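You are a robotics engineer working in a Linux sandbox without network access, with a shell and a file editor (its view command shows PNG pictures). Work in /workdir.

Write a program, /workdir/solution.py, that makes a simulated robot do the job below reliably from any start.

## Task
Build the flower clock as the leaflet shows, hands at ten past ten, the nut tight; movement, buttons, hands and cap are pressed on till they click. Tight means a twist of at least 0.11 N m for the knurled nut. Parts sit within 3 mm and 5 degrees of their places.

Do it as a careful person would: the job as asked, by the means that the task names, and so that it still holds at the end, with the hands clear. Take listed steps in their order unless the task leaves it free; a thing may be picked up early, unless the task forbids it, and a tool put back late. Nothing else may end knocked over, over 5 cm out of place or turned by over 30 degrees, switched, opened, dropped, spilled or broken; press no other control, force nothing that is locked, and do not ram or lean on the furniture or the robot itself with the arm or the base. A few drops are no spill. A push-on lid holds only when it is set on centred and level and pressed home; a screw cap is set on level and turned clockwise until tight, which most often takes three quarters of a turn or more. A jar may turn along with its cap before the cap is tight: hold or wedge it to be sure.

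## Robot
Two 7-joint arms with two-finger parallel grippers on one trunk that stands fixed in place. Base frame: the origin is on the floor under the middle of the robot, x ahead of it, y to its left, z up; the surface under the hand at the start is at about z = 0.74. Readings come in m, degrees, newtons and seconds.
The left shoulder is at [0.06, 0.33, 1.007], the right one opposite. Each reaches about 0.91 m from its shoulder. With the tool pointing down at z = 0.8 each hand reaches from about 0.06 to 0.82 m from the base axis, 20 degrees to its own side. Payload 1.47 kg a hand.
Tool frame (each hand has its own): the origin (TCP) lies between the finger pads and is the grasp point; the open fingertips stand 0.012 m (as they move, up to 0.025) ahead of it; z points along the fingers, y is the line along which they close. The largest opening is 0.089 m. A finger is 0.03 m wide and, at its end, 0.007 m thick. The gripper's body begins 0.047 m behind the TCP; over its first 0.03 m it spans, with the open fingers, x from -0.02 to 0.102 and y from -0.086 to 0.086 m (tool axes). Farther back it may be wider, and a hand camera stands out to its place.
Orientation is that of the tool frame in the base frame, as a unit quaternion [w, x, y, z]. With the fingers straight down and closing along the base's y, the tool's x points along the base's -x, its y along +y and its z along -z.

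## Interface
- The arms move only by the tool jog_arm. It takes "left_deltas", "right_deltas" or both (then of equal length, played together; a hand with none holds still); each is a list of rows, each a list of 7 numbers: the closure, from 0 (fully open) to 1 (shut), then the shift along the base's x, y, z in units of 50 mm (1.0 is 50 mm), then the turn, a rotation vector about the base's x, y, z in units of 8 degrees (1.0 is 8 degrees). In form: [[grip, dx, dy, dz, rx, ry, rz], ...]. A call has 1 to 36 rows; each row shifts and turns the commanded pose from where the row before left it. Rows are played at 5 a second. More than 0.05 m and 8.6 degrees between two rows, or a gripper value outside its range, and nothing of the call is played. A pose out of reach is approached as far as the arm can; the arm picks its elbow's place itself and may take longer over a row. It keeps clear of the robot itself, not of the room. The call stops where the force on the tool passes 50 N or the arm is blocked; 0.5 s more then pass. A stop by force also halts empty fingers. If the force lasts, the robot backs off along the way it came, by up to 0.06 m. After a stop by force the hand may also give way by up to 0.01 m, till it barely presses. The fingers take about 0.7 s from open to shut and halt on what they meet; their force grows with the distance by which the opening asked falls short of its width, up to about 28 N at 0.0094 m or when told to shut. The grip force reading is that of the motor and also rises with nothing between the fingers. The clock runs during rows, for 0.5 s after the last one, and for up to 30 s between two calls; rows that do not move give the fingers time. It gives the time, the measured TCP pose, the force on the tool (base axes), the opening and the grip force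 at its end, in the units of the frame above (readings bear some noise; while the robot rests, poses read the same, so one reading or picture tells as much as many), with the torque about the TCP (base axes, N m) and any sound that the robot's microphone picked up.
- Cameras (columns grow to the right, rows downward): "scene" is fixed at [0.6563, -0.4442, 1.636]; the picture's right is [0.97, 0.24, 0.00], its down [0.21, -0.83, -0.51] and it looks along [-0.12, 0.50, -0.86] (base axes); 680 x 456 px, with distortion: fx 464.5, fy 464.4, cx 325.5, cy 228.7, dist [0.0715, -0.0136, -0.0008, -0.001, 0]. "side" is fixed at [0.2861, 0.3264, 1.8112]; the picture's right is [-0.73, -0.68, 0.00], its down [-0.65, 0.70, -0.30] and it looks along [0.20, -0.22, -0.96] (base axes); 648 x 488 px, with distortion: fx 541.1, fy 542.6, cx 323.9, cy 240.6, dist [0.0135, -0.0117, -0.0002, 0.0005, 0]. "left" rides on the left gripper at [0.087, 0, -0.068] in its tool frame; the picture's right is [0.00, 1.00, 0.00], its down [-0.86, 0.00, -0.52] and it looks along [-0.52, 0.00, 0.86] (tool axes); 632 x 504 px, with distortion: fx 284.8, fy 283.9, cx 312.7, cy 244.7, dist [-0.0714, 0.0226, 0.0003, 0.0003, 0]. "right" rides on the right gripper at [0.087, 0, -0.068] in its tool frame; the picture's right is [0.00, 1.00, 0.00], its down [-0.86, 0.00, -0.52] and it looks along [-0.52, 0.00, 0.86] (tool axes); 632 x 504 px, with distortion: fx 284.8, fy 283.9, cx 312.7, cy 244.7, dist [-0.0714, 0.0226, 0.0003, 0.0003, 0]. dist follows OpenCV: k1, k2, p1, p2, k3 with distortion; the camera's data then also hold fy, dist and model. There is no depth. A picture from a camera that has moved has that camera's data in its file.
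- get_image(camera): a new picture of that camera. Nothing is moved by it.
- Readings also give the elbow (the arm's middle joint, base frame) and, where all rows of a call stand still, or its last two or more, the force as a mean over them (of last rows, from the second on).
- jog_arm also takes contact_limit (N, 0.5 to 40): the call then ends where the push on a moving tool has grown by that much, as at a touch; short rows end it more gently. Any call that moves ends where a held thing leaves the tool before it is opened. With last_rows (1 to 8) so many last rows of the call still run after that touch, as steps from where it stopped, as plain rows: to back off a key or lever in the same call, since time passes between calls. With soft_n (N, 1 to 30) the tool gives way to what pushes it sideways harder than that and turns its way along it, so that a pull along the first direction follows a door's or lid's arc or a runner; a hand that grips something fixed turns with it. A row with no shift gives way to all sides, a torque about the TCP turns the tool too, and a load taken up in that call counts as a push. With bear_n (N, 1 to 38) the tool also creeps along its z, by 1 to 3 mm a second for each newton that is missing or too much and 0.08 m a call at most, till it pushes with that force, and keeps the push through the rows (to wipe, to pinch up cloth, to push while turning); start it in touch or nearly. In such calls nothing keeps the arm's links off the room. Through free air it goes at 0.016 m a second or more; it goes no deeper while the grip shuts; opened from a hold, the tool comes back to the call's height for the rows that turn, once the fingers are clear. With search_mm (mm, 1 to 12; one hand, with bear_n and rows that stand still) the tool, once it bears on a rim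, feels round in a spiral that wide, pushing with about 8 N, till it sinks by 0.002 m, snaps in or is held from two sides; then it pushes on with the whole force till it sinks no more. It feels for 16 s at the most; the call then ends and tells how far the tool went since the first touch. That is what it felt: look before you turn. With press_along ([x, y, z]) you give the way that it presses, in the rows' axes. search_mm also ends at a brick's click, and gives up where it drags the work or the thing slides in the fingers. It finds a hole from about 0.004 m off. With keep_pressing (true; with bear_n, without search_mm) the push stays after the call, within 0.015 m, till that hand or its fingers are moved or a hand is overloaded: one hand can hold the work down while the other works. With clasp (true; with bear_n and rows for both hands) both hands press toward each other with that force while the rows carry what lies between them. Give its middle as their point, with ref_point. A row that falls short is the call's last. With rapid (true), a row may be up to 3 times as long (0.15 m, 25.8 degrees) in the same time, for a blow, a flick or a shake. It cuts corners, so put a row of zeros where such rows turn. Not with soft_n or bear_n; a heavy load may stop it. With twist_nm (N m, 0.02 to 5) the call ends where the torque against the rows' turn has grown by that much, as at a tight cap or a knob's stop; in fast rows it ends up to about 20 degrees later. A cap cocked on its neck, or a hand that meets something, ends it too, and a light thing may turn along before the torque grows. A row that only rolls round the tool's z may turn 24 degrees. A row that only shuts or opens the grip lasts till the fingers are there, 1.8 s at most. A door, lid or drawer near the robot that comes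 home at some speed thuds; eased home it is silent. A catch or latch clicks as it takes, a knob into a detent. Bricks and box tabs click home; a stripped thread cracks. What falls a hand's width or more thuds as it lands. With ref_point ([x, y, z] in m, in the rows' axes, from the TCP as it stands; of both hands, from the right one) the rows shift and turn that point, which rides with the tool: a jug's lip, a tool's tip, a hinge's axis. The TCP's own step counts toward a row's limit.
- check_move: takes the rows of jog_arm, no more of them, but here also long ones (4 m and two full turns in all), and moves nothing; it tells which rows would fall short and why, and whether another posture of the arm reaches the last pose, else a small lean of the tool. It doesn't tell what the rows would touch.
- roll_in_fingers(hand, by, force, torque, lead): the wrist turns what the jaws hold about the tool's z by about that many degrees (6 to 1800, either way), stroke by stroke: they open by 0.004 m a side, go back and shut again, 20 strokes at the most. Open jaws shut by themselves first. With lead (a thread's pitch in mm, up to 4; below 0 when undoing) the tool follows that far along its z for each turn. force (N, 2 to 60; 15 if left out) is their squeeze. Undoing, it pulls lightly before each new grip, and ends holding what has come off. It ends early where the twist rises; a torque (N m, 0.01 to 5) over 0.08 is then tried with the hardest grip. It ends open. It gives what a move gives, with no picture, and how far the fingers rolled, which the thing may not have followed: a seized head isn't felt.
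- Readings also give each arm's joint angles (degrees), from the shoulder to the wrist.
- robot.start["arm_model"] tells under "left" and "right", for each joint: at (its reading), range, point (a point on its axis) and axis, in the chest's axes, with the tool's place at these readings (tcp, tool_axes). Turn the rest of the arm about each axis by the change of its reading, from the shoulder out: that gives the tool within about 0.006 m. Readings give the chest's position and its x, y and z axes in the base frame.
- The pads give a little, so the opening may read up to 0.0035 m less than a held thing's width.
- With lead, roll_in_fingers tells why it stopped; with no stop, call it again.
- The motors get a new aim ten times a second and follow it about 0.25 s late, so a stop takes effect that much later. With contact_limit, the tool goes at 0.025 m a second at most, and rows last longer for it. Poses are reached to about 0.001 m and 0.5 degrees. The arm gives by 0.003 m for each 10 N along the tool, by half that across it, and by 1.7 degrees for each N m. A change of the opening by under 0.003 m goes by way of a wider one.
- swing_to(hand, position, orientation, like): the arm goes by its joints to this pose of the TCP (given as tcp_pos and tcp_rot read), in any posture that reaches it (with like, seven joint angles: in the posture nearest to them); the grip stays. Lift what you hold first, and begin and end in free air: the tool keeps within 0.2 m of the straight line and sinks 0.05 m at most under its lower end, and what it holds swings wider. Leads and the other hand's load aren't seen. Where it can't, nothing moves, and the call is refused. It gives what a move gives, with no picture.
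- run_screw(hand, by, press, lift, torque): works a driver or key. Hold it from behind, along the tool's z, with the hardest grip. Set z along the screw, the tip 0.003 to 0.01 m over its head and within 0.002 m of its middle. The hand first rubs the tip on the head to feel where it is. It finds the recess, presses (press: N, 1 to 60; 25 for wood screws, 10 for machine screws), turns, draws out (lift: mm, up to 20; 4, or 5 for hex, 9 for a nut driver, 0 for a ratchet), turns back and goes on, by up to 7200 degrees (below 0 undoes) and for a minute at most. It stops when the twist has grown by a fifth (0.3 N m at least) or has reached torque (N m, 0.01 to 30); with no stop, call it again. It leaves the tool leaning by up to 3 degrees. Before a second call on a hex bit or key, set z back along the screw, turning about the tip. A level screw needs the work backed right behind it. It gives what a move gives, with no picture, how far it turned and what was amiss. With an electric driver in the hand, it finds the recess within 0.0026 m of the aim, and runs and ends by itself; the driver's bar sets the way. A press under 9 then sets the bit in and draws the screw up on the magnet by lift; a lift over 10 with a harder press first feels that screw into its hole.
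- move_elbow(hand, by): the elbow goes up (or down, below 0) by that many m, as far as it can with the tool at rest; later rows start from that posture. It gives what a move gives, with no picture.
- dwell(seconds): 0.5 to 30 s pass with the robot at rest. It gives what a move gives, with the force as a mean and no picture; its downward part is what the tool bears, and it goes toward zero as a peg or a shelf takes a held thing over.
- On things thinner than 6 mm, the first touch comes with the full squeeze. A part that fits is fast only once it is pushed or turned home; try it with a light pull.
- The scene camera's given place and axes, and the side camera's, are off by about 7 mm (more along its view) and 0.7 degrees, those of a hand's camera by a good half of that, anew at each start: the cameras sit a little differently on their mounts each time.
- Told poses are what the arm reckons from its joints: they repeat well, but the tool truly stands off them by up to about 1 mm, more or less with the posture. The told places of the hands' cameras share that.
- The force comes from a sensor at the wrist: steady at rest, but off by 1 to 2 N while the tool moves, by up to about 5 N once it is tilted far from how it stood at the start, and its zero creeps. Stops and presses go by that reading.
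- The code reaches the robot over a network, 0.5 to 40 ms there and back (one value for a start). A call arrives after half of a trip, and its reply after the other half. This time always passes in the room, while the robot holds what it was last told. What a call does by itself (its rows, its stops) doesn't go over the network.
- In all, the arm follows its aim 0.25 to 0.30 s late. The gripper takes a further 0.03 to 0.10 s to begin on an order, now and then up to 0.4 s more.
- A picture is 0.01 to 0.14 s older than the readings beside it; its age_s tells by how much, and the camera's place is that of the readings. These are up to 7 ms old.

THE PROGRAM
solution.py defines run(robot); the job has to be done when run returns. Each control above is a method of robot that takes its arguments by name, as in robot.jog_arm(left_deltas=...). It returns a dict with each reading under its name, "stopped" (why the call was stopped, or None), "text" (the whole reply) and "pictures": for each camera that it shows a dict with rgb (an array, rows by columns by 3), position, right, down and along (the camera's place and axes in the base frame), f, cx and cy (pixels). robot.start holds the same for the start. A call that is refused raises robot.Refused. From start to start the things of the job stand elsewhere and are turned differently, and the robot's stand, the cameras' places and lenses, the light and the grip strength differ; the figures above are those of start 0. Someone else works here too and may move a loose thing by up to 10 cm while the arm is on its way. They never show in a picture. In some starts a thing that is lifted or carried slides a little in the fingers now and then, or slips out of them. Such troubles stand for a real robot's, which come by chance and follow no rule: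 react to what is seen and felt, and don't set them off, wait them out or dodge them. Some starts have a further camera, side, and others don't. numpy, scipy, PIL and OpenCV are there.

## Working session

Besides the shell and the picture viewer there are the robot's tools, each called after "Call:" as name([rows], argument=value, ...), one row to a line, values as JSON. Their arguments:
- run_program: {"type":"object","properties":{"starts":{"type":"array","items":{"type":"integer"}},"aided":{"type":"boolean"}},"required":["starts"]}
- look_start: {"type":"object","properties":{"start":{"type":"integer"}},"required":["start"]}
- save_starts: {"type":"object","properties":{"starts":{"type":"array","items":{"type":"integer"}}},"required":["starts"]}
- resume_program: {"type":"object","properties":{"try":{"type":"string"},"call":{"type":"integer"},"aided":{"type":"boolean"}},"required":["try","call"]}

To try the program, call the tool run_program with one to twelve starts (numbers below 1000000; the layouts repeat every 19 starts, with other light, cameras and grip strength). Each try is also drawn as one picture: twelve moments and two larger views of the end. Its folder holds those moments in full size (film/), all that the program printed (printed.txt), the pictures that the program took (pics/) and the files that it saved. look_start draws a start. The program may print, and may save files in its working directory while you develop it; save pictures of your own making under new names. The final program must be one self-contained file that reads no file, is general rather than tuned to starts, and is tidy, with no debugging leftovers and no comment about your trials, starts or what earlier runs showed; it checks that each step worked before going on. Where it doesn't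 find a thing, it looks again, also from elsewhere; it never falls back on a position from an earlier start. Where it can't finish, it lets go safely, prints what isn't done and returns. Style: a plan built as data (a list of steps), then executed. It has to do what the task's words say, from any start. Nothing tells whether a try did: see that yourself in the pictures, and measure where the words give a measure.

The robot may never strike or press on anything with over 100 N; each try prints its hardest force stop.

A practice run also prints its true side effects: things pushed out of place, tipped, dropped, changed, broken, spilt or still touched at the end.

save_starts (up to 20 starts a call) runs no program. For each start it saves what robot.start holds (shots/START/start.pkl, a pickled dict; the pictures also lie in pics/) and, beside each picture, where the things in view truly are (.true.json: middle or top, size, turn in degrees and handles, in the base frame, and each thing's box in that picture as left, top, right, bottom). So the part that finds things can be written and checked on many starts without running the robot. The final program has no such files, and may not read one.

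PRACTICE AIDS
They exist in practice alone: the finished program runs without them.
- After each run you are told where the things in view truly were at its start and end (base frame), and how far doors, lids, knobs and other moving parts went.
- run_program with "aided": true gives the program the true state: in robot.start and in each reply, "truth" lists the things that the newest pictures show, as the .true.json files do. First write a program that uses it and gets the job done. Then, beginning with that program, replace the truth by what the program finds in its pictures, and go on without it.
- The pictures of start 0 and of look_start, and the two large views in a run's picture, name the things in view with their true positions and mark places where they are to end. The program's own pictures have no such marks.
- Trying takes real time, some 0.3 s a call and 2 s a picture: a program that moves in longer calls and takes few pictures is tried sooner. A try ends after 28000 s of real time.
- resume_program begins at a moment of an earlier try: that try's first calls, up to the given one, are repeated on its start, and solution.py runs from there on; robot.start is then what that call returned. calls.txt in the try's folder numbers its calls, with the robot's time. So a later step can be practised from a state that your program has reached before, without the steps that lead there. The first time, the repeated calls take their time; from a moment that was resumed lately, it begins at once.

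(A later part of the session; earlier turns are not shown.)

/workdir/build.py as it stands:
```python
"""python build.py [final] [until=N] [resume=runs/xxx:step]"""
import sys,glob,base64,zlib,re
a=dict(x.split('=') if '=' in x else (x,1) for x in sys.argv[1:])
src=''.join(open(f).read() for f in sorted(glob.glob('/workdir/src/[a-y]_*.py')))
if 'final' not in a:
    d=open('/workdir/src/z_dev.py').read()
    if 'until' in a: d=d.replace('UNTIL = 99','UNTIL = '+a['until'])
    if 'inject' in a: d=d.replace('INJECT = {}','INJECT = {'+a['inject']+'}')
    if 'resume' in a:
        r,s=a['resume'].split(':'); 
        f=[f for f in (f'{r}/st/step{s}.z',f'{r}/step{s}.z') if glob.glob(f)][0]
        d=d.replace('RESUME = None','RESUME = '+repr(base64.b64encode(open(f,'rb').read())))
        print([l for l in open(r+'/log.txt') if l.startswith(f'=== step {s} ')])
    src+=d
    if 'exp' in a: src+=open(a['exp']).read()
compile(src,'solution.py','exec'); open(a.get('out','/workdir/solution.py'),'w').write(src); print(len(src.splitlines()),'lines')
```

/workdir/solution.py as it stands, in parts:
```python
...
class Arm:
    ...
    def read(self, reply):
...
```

Call:
run_program(starts=[0,1,3,4,6,8,9,12,14,17])

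```text
start 0: the program ran to its end; ended at 128 s after 65 calls; force stops 0; side effects: clock cap is still touched; picture: runs/036_start0/film.png
truly, at the start (base frame, m): rubber washer middle [0.432, 0.265, 0.758], turned -90.0 degrees; brass washer middle [0.492, 0.265, 0.758], turned -90.0 degrees; clock dial middle [0.552, 0.42, 0.774], turned -55.0 degrees; clock movement middle [0.658, -0.259, 0.774], turned -93.0 degrees; knurled nut middle [0.552, 0.265, 0.753], turned -90.0 degrees; purple flower button middle [0.674, -0.039, 0.754], turned -77.0 degrees; yellow flower button middle [0.667, -0.097, 0.754], turned 104.0 degrees; pink flower button middle [0.394, 0.033, 0.754], turned -69.0 degrees; blue flower button middle [0.567, -0.044, 0.754], turned -13.0 degrees; purple flower button middle [0.46, -0.256, 0.754], turned 133.0 degrees; yellow flower button middle [0.531, -0.297, 0.754], turned 160.0 degrees; pink flower button middle [0.401, -0.023, 0.754], turned 151.0 degrees; blue flower button middle [0.623, -0.069, 0.754], turned -20.0 degrees; purple flower button middle [0.401, -0.199, 0.754], turned -38.0 degrees; yellow flower button middle [0.485, -0.186, 0.754], turned 83.0 degrees; pink flower button middle [0.576, -0.222, 0.754], turned -10.0 degrees
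truly, at the end (base frame, m): rubber washer middle [0.543, 0.12, 0.774], turned -90.0 degrees; brass washer middle [0.492, 0.265, 0.758], turned -90.0 degrees; clock dial middle [0.552, 0.42, 0.774], turned -55.0 degrees; clock movement middle [0.549, 0.12, 0.782], turned -90.0 degrees; knurled nut middle [0.552, 0.265, 0.753], turned -90.0 degrees; purple flower button middle [0.674, -0.039, 0.754], turned -77.0 degrees; yellow flower button middle [0.667, -0.097, 0.754], turned 104.0 degrees; pink flower button middle [0.394, 0.033, 0.754], turned -69.0 degrees; blue flower button middle [0.567, -0.044, 0.754], turned -13.0 degrees; purple flower button middle [0.46, -0.256, 0.754], turned 133.0 degrees; yellow flower button middle [0.531, -0.297, 0.754], turned 160.0 degrees; pink flower button middle [0.401, -0.023, 0.754], turned 151.0 degrees; blue flower button middle [0.623, -0.069, 0.754], turned -20.0 degrees; purple flower button middle [0.401, -0.199, 0.754], turned -38.0 degrees; yellow flower button middle [0.485, -0.186, 0.754], turned 83.0 degrees; pink flower button middle [0.576, -0.222, 0.754], turned -10.0 degrees
Traceback (most recent call last):
  File "solution.py", line 2229, in run
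    try: _run(tap)
         ~~~~^^^^^
  File "solution.py", line 2265, in _exp
    a = _at_rim(b, plan[19], rng, [])
  File "solution.py", line 2251, in _at_rim
    tool = cheapest(ways, 'none')[1]; arm = b.arm; load = arm.load
                    ^^^^
UnboundLocalError: cannot access local variable 'ways' where it is not associated with a value

sim 128s real 252s cpu 17s calls 65 pics 18 0:37 1:46

start 1: the program ran to its end; ended at 376 s after 204 calls; force stops 0; side effects: none; picture: runs/036_start1/film.png
truly, at the start (base frame, m): rubber washer middle [0.482, 0.165, 0.758], turned -90.0 degrees; brass washer middle [0.542, 0.165, 0.758], turned -90.0 degrees; clock dial middle [0.602, 0.32, 0.774], turned -55.0 degrees; clock movement middle [0.524, -0.182, 0.774], turned -62.0 degrees; knurled nut middle [0.602, 0.165, 0.753], turned -90.0 degrees; purple flower button middle [0.611, -0.122, 0.754], turned 149.0 degrees; yellow flower button middle [0.596, -0.358, 0.754], turned -14.0 degrees; pink flower button middle [0.557, -0.407, 0.751], turned 175.0 degrees; blue flower button middle [0.462, -0.048, 0.754], turned -156.0 degrees; purple flower button middle [0.412, -0.148, 0.745], turned 36.0 degrees; yellow flower button middle [0.41, -0.301, 0.745], turned 73.0 degrees; pink flower button middle [0.451, -0.307, 0.754], turned 90.0 degrees; blue flower button middle [0.503, -0.391, 0.754], turned -125.0 degrees; purple flower button middle [0.437, -0.361, 0.751], turned 59.0 degrees; yellow flower button middle [0.548, -0.32, 0.754], turned -159.0 degrees; pink flower button middle [0.53, -0.26, 0.754], turned 110.0 degrees
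truly, at the end (base frame, m): rubber washer middle [0.598, 0.03, 0.774], turned -91.0 degrees; brass washer middle [0.542, 0.165, 0.758], turned -90.0 degrees; clock dial middle [0.599, 0.03, 0.777], turned -91.0 degrees; clock movement middle [0.604, 0.03, 0.782], turned -91.0 degrees; knurled nut middle [0.602, 0.165, 0.753], turned -90.0 degrees; purple flower button middle [0.563, 0.116, 0.754], turned 119.0 degrees; yellow flower button middle [0.596, -0.358, 0.754], turned -14.0 degrees; pink flower button middle [0.557, -0.407, 0.75], turned 180.0 degrees; blue flower button middle [0.462, -0.048, 0.754], turned -156.0 degrees; purple flower button middle [0.671, 0.029, 0.786], turned 35.0 degrees; yellow flower button middle [0.41, -0.301, 0.745], turned 73.0 degrees; pink flower button middle [0.451, -0.307, 0.754], turned 90.0 degrees; blue flower button middle [0.503, -0.391, 0.754], turned -125.0 degrees; purple flower button middle [0.436, -0.361, 0.751], turned 58.0 degrees; yellow flower button middle [0.548, -0.32, 0.754], turned -159.0 degrees; pink flower button middle [0.53, -0.26, 0.754], turned 110.0 degrees
error 1.3
cap: the cap did not click
step 19 True clock moved 12
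step 5 True clock moved 13
sim 376s real 761s cpu 29s calls 204 pics 40 0:48 1:40 2:30 19:146 5:31

start 3: the program ran to its end; ended at 310 s after 161 calls; force stops 0; side effects: none; picture: runs/036_start3/film.png
truly, at the start (base frame, m): rubber washer middle [0.532, 0.215, 0.758], turned -90.0 degrees; brass washer middle [0.592, 0.215, 0.758], turned -90.0 degrees; clock dial middle [0.652, 0.37, 0.774], turned -55.0 degrees; clock movement middle [0.653, -0.076, 0.774], turned 93.0 degrees; knurled nut middle [0.652, 0.215, 0.753], turned -90.0 degrees; purple flower button middle [0.553, -0.343, 0.754], turned 11.0 degrees; yellow flower button middle [0.575, -0.131, 0.754], turned 144.0 degrees; pink flower button middle [0.729, -0.293, 0.754], turned 18.0 degrees; blue flower button middle [0.519, 0.048, 0.754], turned -132.0 degrees; purple flower button middle [0.895, -0.256, 0.745], turned -119.0 degrees; yellow flower button middle [0.486, -0.184, 0.752], turned 29.0 degrees; pink flower button middle [0.617, -0.321, 0.754], turned -155.0 degrees; blue flower button middle [0.59, -0.231, 0.754], turned 152.0 degrees; purple flower button middle [0.581, -0.074, 0.754], turned -99.0 degrees; yellow flower button middle [0.66, -0.338, 0.754], turned -169.0 degrees; pink flower button middle [0.459, -0.076, 0.745], turned -83.0 degrees
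truly, at the end (base frame, m): rubber washer middle [0.664, 0.08, 0.774], turned -92.0 degrees; brass washer middle [0.592, 0.215, 0.758], turned -90.0 degrees; clock dial middle [0.664, 0.08, 0.777], turned -92.0 degrees; clock movement middle [0.669, 0.08, 0.782], turned -91.0 degrees; knurled nut middle [0.652, 0.215, 0.753], turned -90.0 degrees; purple flower button middle [0.736, 0.078, 0.786], turned 19.0 degrees; yellow flower button middle [0.575, -0.131, 0.754], turned 144.0 degrees; pink flower button middle [0.729, -0.293, 0.754], turned 18.0 degrees; blue flower button middle [0.519, 0.048, 0.754], turned -132.0 degrees; purple flower button middle [0.895, -0.256, 0.745], turned -119.0 degrees; yellow flower button middle [0.487, -0.184, 0.751], turned 29.0 degrees; pink flower button middle [0.617, -0.321, 0.754], turned -155.0 degrees; blue flower button middle [0.59, -0.231, 0.754], turned 152.0 degrees; purple flower button middle [0.581, -0.074, 0.754], turned -99.0 degrees; yellow flower button middle [0.66, -0.338, 0.754], turned -169.0 degrees; pink flower button middle [0.459, -0.076, 0.745], turned -83.0 degrees
error -2.0
step 19 True clock moved 19
step 5 True clock moved 26
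sim 310s real 569s cpu 24s calls 161 pics 34 0:39 1:64 2:30 19:46 5:42

start 4: the program ran to its end; ended at 297 s after 156 calls; force stops 0; side effects: none; picture: runs/036_start4/film.png
truly, at the start (base frame, m): rubber washer middle [0.482, 0.215, 0.758], turned -90.0 degrees; brass washer middle [0.542, 0.215, 0.758], turned -90.0 degrees; clock dial middle [0.602, 0.37, 0.774], turned -55.0 degrees; clock movement middle [0.664, -0.085, 0.774], turned 106.0 degrees; knurled nut middle [0.479, 0.146, 0.753], turned 118.0 degrees; purple flower button middle [0.687, -0.293, 0.754], turned -28.0 degrees; yellow flower button middle [0.622, -0.31, 0.754], turned 86.0 degrees; pink flower button middle [0.526, -0.058, 0.754], turned -165.0 degrees; blue flower button middle [0.681, -0.16, 0.754], turned -121.0 degrees; purple flower button middle [0.42, 0.095, 0.745], turned 31.0 degrees; yellow flower button middle [0.409, -0.089, 0.745], turned 172.0 degrees; pink flower button middle [0.475, -0.047, 0.754], turned 70.0 degrees; blue flower button middle [0.426, -0.026, 0.745], turned 117.0 degrees; purple flower button middle [0.451, -0.306, 0.754], turned -97.0 degrees; yellow flower button middle [0.524, -0.269, 0.754], turned -70.0 degrees; pink flower button middle [0.418, 0.152, 0.745], turned -32.0 degrees
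truly, at the end (base frame, m): brass washer middle [0.542, 0.215, 0.758], turned -90.0 degrees; clock dial middle [0.611, 0.085, 0.777], turned -90.0 degrees; clock movement middle [0.616, 0.085, 0.782], turned -91.0 degrees; knurled nut middle [0.479, 0.146, 0.753], turned 118.0 degrees; purple flower button middle [0.683, 0.084, 0.786], turned 169.0 degrees; yellow flower button middle [0.622, -0.31, 0.754], turned 86.0 degrees; pink flower button middle [0.526, -0.058, 0.754], turned -165.0 degrees; blue flower button middle [0.681, -0.16, 0.754], turned -121.0 degrees; purple flower button middle [0.42, 0.095, 0.745], turned 31.0 degrees; yellow flower button middle [0.409, -0.089, 0.745], turned 172.0 degrees; pink flower button middle [0.475, -0.047, 0.754], turned 70.0 degrees; blue flower button middle [0.426, -0.026, 0.745], turned 117.0 degrees; purple flower button middle [0.451, -0.306, 0.754], turned -97.0 degrees; yellow flower button middle [0.524, -0.269, 0.754], turned -70.0 degrees; pink flower button middle [0.418, 0.152, 0.745], turned -32.0 degrees; blue flower button middle [0.412, -0.256, 0.745], turned 68.0 degrees
dial: the part slipped out of the fingers
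error -2.0
step 19 True clock moved 15
step 5 True clock moved 24
sim 297s real 546s cpu 24s calls 156 pics 35 0:42 1:46 2:37 19:40 5:43

start 6: the program ran to its end; ended at 499 s after 275 calls; force stops 0; side effects: none; picture: runs/036_start6/film.png
truly, at the start (base frame, m): rubber washer middle [0.482, 0.215, 0.758], turned -90.0 degrees; brass washer middle [0.542, 0.215, 0.758], turned -90.0 degrees; clock dial middle [0.602, 0.37, 0.774], turned -55.0 degrees; clock movement middle [0.817, -0.203, 0.765], turned 79.0 degrees; knurled nut middle [0.471, 0.11, 0.753], turned -146.0 degrees; purple flower button middle [0.63, -0.342, 0.754], turned -40.0 degrees; yellow flower button middle [0.417, 0.205, 0.745], turned 17.0 degrees; pink flower button middle [0.707, -0.154, 0.754], turned -162.0 degrees; blue flower button middle [0.482, 0.163, 0.754], turned 164.0 degrees; purple flower button middle [0.69, -0.071, 0.754], turned -12.0 degrees; yellow flower button middle [0.414, 0.037, 0.745], turned 8.0 degrees; pink flower button middle [0.448, -0.073, 0.754], turned 135.0 degrees; blue flower button middle [0.653, -0.289, 0.754], turned 148.0 degrees; purple flower button middle [0.436, -0.029, 0.751], turned 160.0 degrees; yellow flower button middle [0.413, -0.259, 0.745], turned -61.0 degrees; pink flower button middle [0.64, -0.056, 0.754], turned 158.0 degrees
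truly, at the end (base frame, m): rubber washer middle [0.596, 0.058, 0.774], turned -107.0 degrees; brass washer middle [0.542, 0.215, 0.758], turned -90.0 degrees; clock dial middle [0.596, 0.057, 0.777], turned -91.0 degrees; clock movement middle [0.601, 0.058, 0.782], turned -90.0 degrees; knurled nut middle [0.471, 0.11, 0.753], turned -146.0 degrees; purple flower button middle [0.63, -0.342, 0.754], turned -40.0 degrees; yellow flower button middle [0.417, 0.205, 0.745], turned 17.0 degrees; pink flower button middle [0.707, -0.154, 0.754], turned -162.0 degrees; blue flower button middle [0.482, 0.163, 0.754], turned 164.0 degrees; purple flower button middle [0.581, -0.033, 0.754], turned 94.0 degrees; yellow flower button middle [0.414, 0.037, 0.745], turned 8.0 degrees; pink flower button middle [0.448, -0.073, 0.754], turned 135.0 degrees; blue flower button middle [0.653, -0.289, 0.754], turned 148.0 degrees; purple flower button middle [0.668, 0.056, 0.786], turned 162.0 degrees; yellow flower button middle [0.413, -0.259, 0.745], turned -61.0 degrees; pink flower button middle [0.64, -0.056, 0.754], turned 158.0 degrees
movement: the part slipped out of the fingers
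movement: the movement has slid in the fingers
error 1.3
cap: the cap did not click
step 19 True clock moved 14
step 5 True clock moved 11
sim 499s real 886s cpu 46s calls 275 pics 56 0:142 1:45 2:32 19:142 5:48

start 8: the program ran to its end; ended at 312 s after 172 calls; force stops 0; side effects: none; picture: runs/036_start8/film.png
truly, at the start (base frame, m): rubber washer middle [0.482, 0.165, 0.758], turned -90.0 degrees; brass washer middle [0.542, 0.165, 0.758], turned -90.0 degrees; clock dial middle [0.602, 0.32, 0.774], turned -55.0 degrees; clock movement middle [0.663, -0.116, 0.774], turned 113.0 degrees; knurled nut middle [0.602, 0.165, 0.753], turned -90.0 degrees; purple flower button middle [0.473, 0.085, 0.754], turned -177.0 degrees; yellow flower button middle [0.454, -0.242, 0.754], turned 76.0 degrees; pink flower button middle [0.668, -0.387, 0.754], turned 155.0 degrees; blue flower button middle [0.412, 0.072, 0.745], turned -85.0 degrees; purple flower button middle [0.496, -0.357, 0.754], turned -99.0 degrees; yellow flower button middle [0.436, -0.295, 0.751], turned -166.0 degrees; pink flower button middle [0.611, -0.366, 0.754], turned 94.0 degrees; blue flower button middle [0.555, -0.233, 0.754], turned -72.0 degrees; purple flower button middle [0.42, -0.362, 0.745], turned 152.0 degrees; yellow flower button middle [0.418, -0.143, 0.745], turned 178.0 degrees; pink flower button middle [0.411, -0.056, 0.745], turned 109.0 degrees
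truly, at the end (base frame, m): rubber washer middle [0.577, 0.027, 0.774], turned -93.0 degrees; brass washer middle [0.542, 0.165, 0.758], turned -90.0 degrees; clock dial middle [0.576, 0.026, 0.777], turned -93.0 degrees; clock movement middle [0.583, 0.026, 0.782], turned -93.0 degrees; knurled nut middle [0.602, 0.165, 0.753], turned -90.0 degrees; purple flower button middle [0.648, 0.022, 0.786], turned -160.0 degrees; yellow flower button middle [0.454, -0.242, 0.754], turned 76.0 degrees; pink flower button middle [0.668, -0.387, 0.754], turned 155.0 degrees; blue flower button middle [0.412, 0.072, 0.745], turned -85.0 degrees; purple flower button middle [0.496, -0.357, 0.754], turned -99.0 degrees; yellow flower button middle [0.436, -0.295, 0.751], turned -165.0 degrees; pink flower button middle [0.611, -0.366, 0.754], turned 94.0 degrees; blue flower button middle [0.555, -0.233, 0.754], turned -72.0 degrees; purple flower button middle [0.42, -0.362, 0.745], turned 152.0 degrees; yellow flower button middle [0.418, -0.143, 0.745], turned 178.0 degrees; pink flower button middle [0.411, -0.056, 0.745], turned 109.0 degrees
movement: the movement has slid in the fingers
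error 1.3
step 19 True clock moved 21
step 5 True clock moved 17
sim 312s real 600s cpu 28s calls 172 pics 39 0:75 1:41 2:25 19:41 5:39

start 9: the program ran to its end; ended at 325 s after 183 calls; force stops 0; side effects: none; picture: runs/036_start9/film.png
truly, at the start (base frame, m): rubber washer middle [0.432, 0.315, 0.758], turned -90.0 degrees; brass washer middle [0.492, 0.315, 0.758], turned -90.0 degrees; clock dial middle [0.552, 0.47, 0.774], turned -55.0 degrees; clock movement middle [0.669, -0.035, 0.774], turned -103.0 degrees; knurled nut middle [0.415, 0.195, 0.753], turned 0.0 degrees; purple flower button middle [0.469, -0.256, 0.752], turned 9.0 degrees; yellow flower button middle [0.359, -0.266, 0.745], turned 74.0 degrees; pink flower button middle [0.615, 0.027, 0.754], turned 0.0 degrees; blue flower button middle [0.549, -0.01, 0.754], turned -58.0 degrees; purple flower button middle [0.642, -0.219, 0.754], turned 133.0 degrees; yellow flower button middle [0.587, -0.174, 0.754], turned -127.0 degrees; pink flower button middle [0.402, -0.135, 0.754], turned 6.0 degrees; blue flower button middle [0.414, 0.065, 0.754], turned 115.0 degrees; purple flower button middle [0.442, -0.202, 0.754], turned 53.0 degrees; yellow flower button middle [0.418, 0.133, 0.754], turned -148.0 degrees; pink flower button middle [0.758, -0.121, 0.745], turned -85.0 degrees
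truly, at the end (base frame, m): rubber washer middle [0.558, 0.165, 0.774], turned -89.0 degrees; brass washer middle [0.492, 0.315, 0.758], turned -90.0 degrees; clock dial middle [0.558, 0.165, 0.777], turned -89.0 degrees; clock movement middle [0.564, 0.165, 0.782], turned -89.0 degrees; knurled nut middle [0.415, 0.195, 0.753], turned 0.0 degrees; purple flower button middle [0.469, -0.256, 0.752], turned 8.0 degrees; yellow flower button middle [0.359, -0.266, 0.745], turned 74.0 degrees; pink flower button middle [0.615, 0.027, 0.754], turned 0.0 degrees; blue flower button middle [0.549, -0.01, 0.754], turned -58.0 degrees; purple flower button middle [0.642, -0.219, 0.754], turned 133.0 degrees; yellow flower button middle [0.587, -0.174, 0.754], turned -127.0 degrees; pink flower button middle [0.402, -0.135, 0.754], turned 6.0 degrees; blue flower button middle [0.414, 0.065, 0.754], turned 115.0 degrees; purple flower button middle [0.63, 0.166, 0.786], turned 99.0 degrees; yellow flower button middle [0.418, 0.133, 0.754], turned -148.0 degrees; pink flower button middle [0.758, -0.121, 0.745], turned -85.0 degrees
error 2.0
step 19 True clock moved 15
step 5 True clock moved 17
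sim 325s real 689s cpu 31s calls 183 pics 41 0:35 1:40 2:33 19:49 5:35

start 12: the program ran to its end; ended at 149 s after 78 calls; force stops 0; side effects: clock cap is still touched; picture: runs/036_start12/film.png
truly, at the start (base frame, m): rubber washer middle [0.432, 0.165, 0.758], turned -90.0 degrees; brass washer middle [0.492, 0.165, 0.758], turned -90.0 degrees; clock dial middle [0.552, 0.32, 0.774], turned -55.0 degrees; clock movement middle [0.664, -0.187, 0.774], turned -176.0 degrees; knurled nut middle [0.43, 0.085, 0.753], turned -79.0 degrees; purple flower button middle [0.583, -0.135, 0.754], turned -14.0 degrees; yellow flower button middle [0.463, -0.193, 0.754], turned -32.0 degrees; pink flower button middle [0.497, -0.244, 0.754], turned 113.0 degrees; blue flower button middle [0.391, -0.401, 0.752], turned 158.0 degrees; purple flower button middle [0.427, -0.003, 0.754], turned -166.0 degrees; yellow flower button middle [0.429, -0.073, 0.754], turned -24.0 degrees; pink flower button middle [0.556, -0.087, 0.754], turned 57.0 degrees; blue flower button middle [0.405, -0.177, 0.754], turned 102.0 degrees; purple flower button middle [0.36, -0.092, 0.745], turned 91.0 degrees; yellow flower button middle [0.669, -0.375, 0.754], turned 49.0 degrees; pink flower button middle [0.444, -0.305, 0.754], turned -79.0 degrees
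truly, at the end (base frame, m): rubber washer middle [0.542, 0.02, 0.774], turned -90.0 degrees; brass washer middle [0.492, 0.165, 0.758], turned -90.0 degrees; clock dial middle [0.552, 0.32, 0.774], turned -55.0 degrees; clock movement middle [0.549, 0.02, 0.782], turned -90.0 degrees; knurled nut middle [0.43, 0.085, 0.753], turned -79.0 degrees; purple flower button middle [0.583, -0.135, 0.754], turned -14.0 degrees; yellow flower button middle [0.463, -0.193, 0.754], turned -32.0 degrees; pink flower button middle [0.497, -0.244, 0.754], turned 113.0 degrees; blue flower button middle [0.391, -0.401, 0.752], turned 158.0 degrees; purple flower button middle [0.427, -0.003, 0.754], turned -166.0 degrees; yellow flower button middle [0.429, -0.073, 0.754], turned -24.0 degrees; pink flower button middle [0.556, -0.087, 0.754], turned 57.0 degrees; blue flower button middle [0.405, -0.177, 0.754], turned 102.0 degrees; purple flower button middle [0.36, -0.092, 0.745], turned 91.0 degrees; yellow flower button middle [0.669, -0.375, 0.754], turned 49.0 degrees; pink flower button middle [0.444, -0.305, 0.754], turned -79.0 degrees
Traceback (most recent call last):
  File "solution.py", line 2229, in run
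    try: _run(tap)
         ~~~~^^^^^
  File "solution.py", line 2265, in _exp
    a = _at_rim(b, plan[19], rng, [])
  File "solution.py", line 2251, in _at_rim
    tool = cheapest(ways, 'none')[1]; arm = b.arm; load = arm.load
                    ^^^^
UnboundLocalError: cannot access local variable 'ways' where it is not associated with a value

sim 149s real 277s cpu 17s calls 78 pics 20 0:56 1:44

start 14: the program ran to its end; ended at 152 s after 78 calls; force stops 0; side effects: none; picture: runs/036_start14/film.png
truly, at the start (base frame, m): rubber washer middle [0.382, 0.165, 0.758], turned -90.0 degrees; brass washer middle [0.442, 0.165, 0.758], turned -90.0 degrees; clock dial middle [0.502, 0.32, 0.774], turned -55.0 degrees; clock movement middle [0.591, -0.192, 0.774], turned 17.0 degrees; knurled nut middle [0.502, 0.165, 0.753], turned -90.0 degrees; purple flower button middle [0.353, -0.016, 0.754], turned 164.0 degrees; yellow flower button middle [0.351, -0.094, 0.754], turned 31.0 degrees; pink flower button middle [0.329, -0.154, 0.745], turned -140.0 degrees; blue flower button middle [0.524, -0.32, 0.754], turned -91.0 degrees; purple flower button middle [0.517, -0.126, 0.754], turned -179.0 degrees; yellow flower button middle [0.429, -0.39, 0.754], turned 105.0 degrees; pink flower button middle [0.334, -0.28, 0.75], turned -84.0 degrees; blue flower button middle [0.452, -0.289, 0.754], turned -1.0 degrees; purple flower button middle [0.345, 0.113, 0.754], turned 124.0 degrees; yellow flower button middle [0.335, 0.049, 0.751], turned 77.0 degrees; pink flower button middle [0.591, -0.099, 0.754], turned -145.0 degrees
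truly, at the end (base frame, m): rubber washer middle [0.493, 0.021, 0.774], turned -90.0 degrees; brass washer middle [0.442, 0.165, 0.758], turned -90.0 degrees; clock dial middle [0.502, 0.32, 0.774], turned -55.0 degrees; clock movement middle [0.499, 0.02, 0.782], turned -90.0 degrees; knurled nut middle [0.502, 0.165, 0.753], turned -90.0 degrees; purple flower button middle [0.353, -0.016, 0.754], turned 164.0 degrees; yellow flower button middle [0.351, -0.094, 0.754], turned 31.0 degrees; pink flower button middle [0.329, -0.154, 0.745], turned -140.0 degrees; blue flower button middle [0.524, -0.32, 0.754], turned -91.0 degrees; purple flower button middle [0.517, -0.126, 0.754], turned -179.0 degrees; pink flower button middle [0.334, -0.28, 0.75], turned -85.0 degrees; purple flower button middle [0.387, 0.069, 0.754], turned 121.0 degrees; yellow flower button middle [0.335, 0.049, 0.751], turned 77.0 degrees; pink flower button middle [0.591, -0.099, 0.754], turned -145.0 degrees; blue flower button middle [0.347, -0.37, 0.754], turned 101.0 degrees; hour hand middle [0.563, -0.27, 0.759], turned 125.0 degrees
setup the fingers did not close on the part
sim 152s real 343s cpu 17s calls 78 pics 19 0:47 1:40

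start 17: the program ran to its end; ended at 331 s after 169 calls; force stops 0; side effects: none; picture: runs/036_start17/film.png
truly, at the start (base frame, m): rubber washer middle [0.532, 0.215, 0.758], turned -90.0 degrees; brass washer middle [0.592, 0.215, 0.758], turned -90.0 degrees; clock dial middle [0.652, 0.37, 0.774], turned -55.0 degrees; clock movement middle [0.719, -0.133, 0.774], turned -46.0 degrees; knurled nut middle [0.652, 0.215, 0.753], turned -90.0 degrees; purple flower button middle [0.765, -0.307, 0.754], turned -136.0 degrees; yellow flower button middle [0.462, 0.184, 0.745], turned 7.0 degrees; pink flower button middle [0.702, -0.339, 0.754], turned -140.0 degrees; blue flower button middle [0.514, 0.04, 0.754], turned 58.0 degrees; purple flower button middle [0.466, -0.122, 0.745], turned -145.0 degrees; yellow flower button middle [0.673, -0.286, 0.754], turned 24.0 degrees; pink flower button middle [0.569, -0.149, 0.754], turned 123.0 degrees; blue flower button middle [0.598, -0.052, 0.754], turned -90.0 degrees; purple flower button middle [0.605, -0.091, 0.754], turned -93.0 degrees; yellow flower button middle [0.83, -0.228, 0.745], turned -156.0 degrees; pink flower button middle [0.637, -0.193, 0.754], turned -133.0 degrees
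truly, at the end (base frame, m): rubber washer middle [0.661, 0.085, 0.774], turned -90.0 degrees; brass washer middle [0.592, 0.215, 0.758], turned -90.0 degrees; clock dial middle [0.661, 0.085, 0.777], turned -90.0 degrees; clock movement middle [0.666, 0.085, 0.782], turned -91.0 degrees; knurled nut middle [0.652, 0.215, 0.753], turned -90.0 degrees; purple flower button middle [0.765, -0.307, 0.754], turned -136.0 degrees; yellow flower button middle [0.462, 0.184, 0.745], turned 7.0 degrees; pink flower button middle [0.702, -0.339, 0.754], turned -140.0 degrees; blue flower button middle [0.514, 0.04, 0.754], turned 58.0 degrees; purple flower button middle [0.466, -0.122, 0.745], turned -145.0 degrees; yellow flower button middle [0.673, -0.286, 0.754], turned 24.0 degrees; pink flower button middle [0.569, -0.149, 0.754], turned 123.0 degrees; blue flower button middle [0.598, -0.052, 0.754], turned -90.0 degrees; purple flower button middle [0.733, 0.085, 0.786], turned -38.0 degrees; yellow flower button middle [0.83, -0.228, 0.745], turned -156.0 degrees; pink flower button middle [0.637, -0.193, 0.754], turned -133.0 degrees
error -1.3
step 19 True clock moved 19
step 5 True clock moved 26
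sim 331s real 632s cpu 26s calls 169 pics 36 0:46 1:70 2:33 19:55 5:44
```

```bash
cd /workdir && python build.py final && awk 'length>120' solution.py | wc -l && wc -l solution.py && python -c "import ast;ast.parse(open('solution.py').read())" && grep -n "z_dev\|truth\|open(" solution.py | head
```

```text
2092 lines
0
2092 solution.py
```

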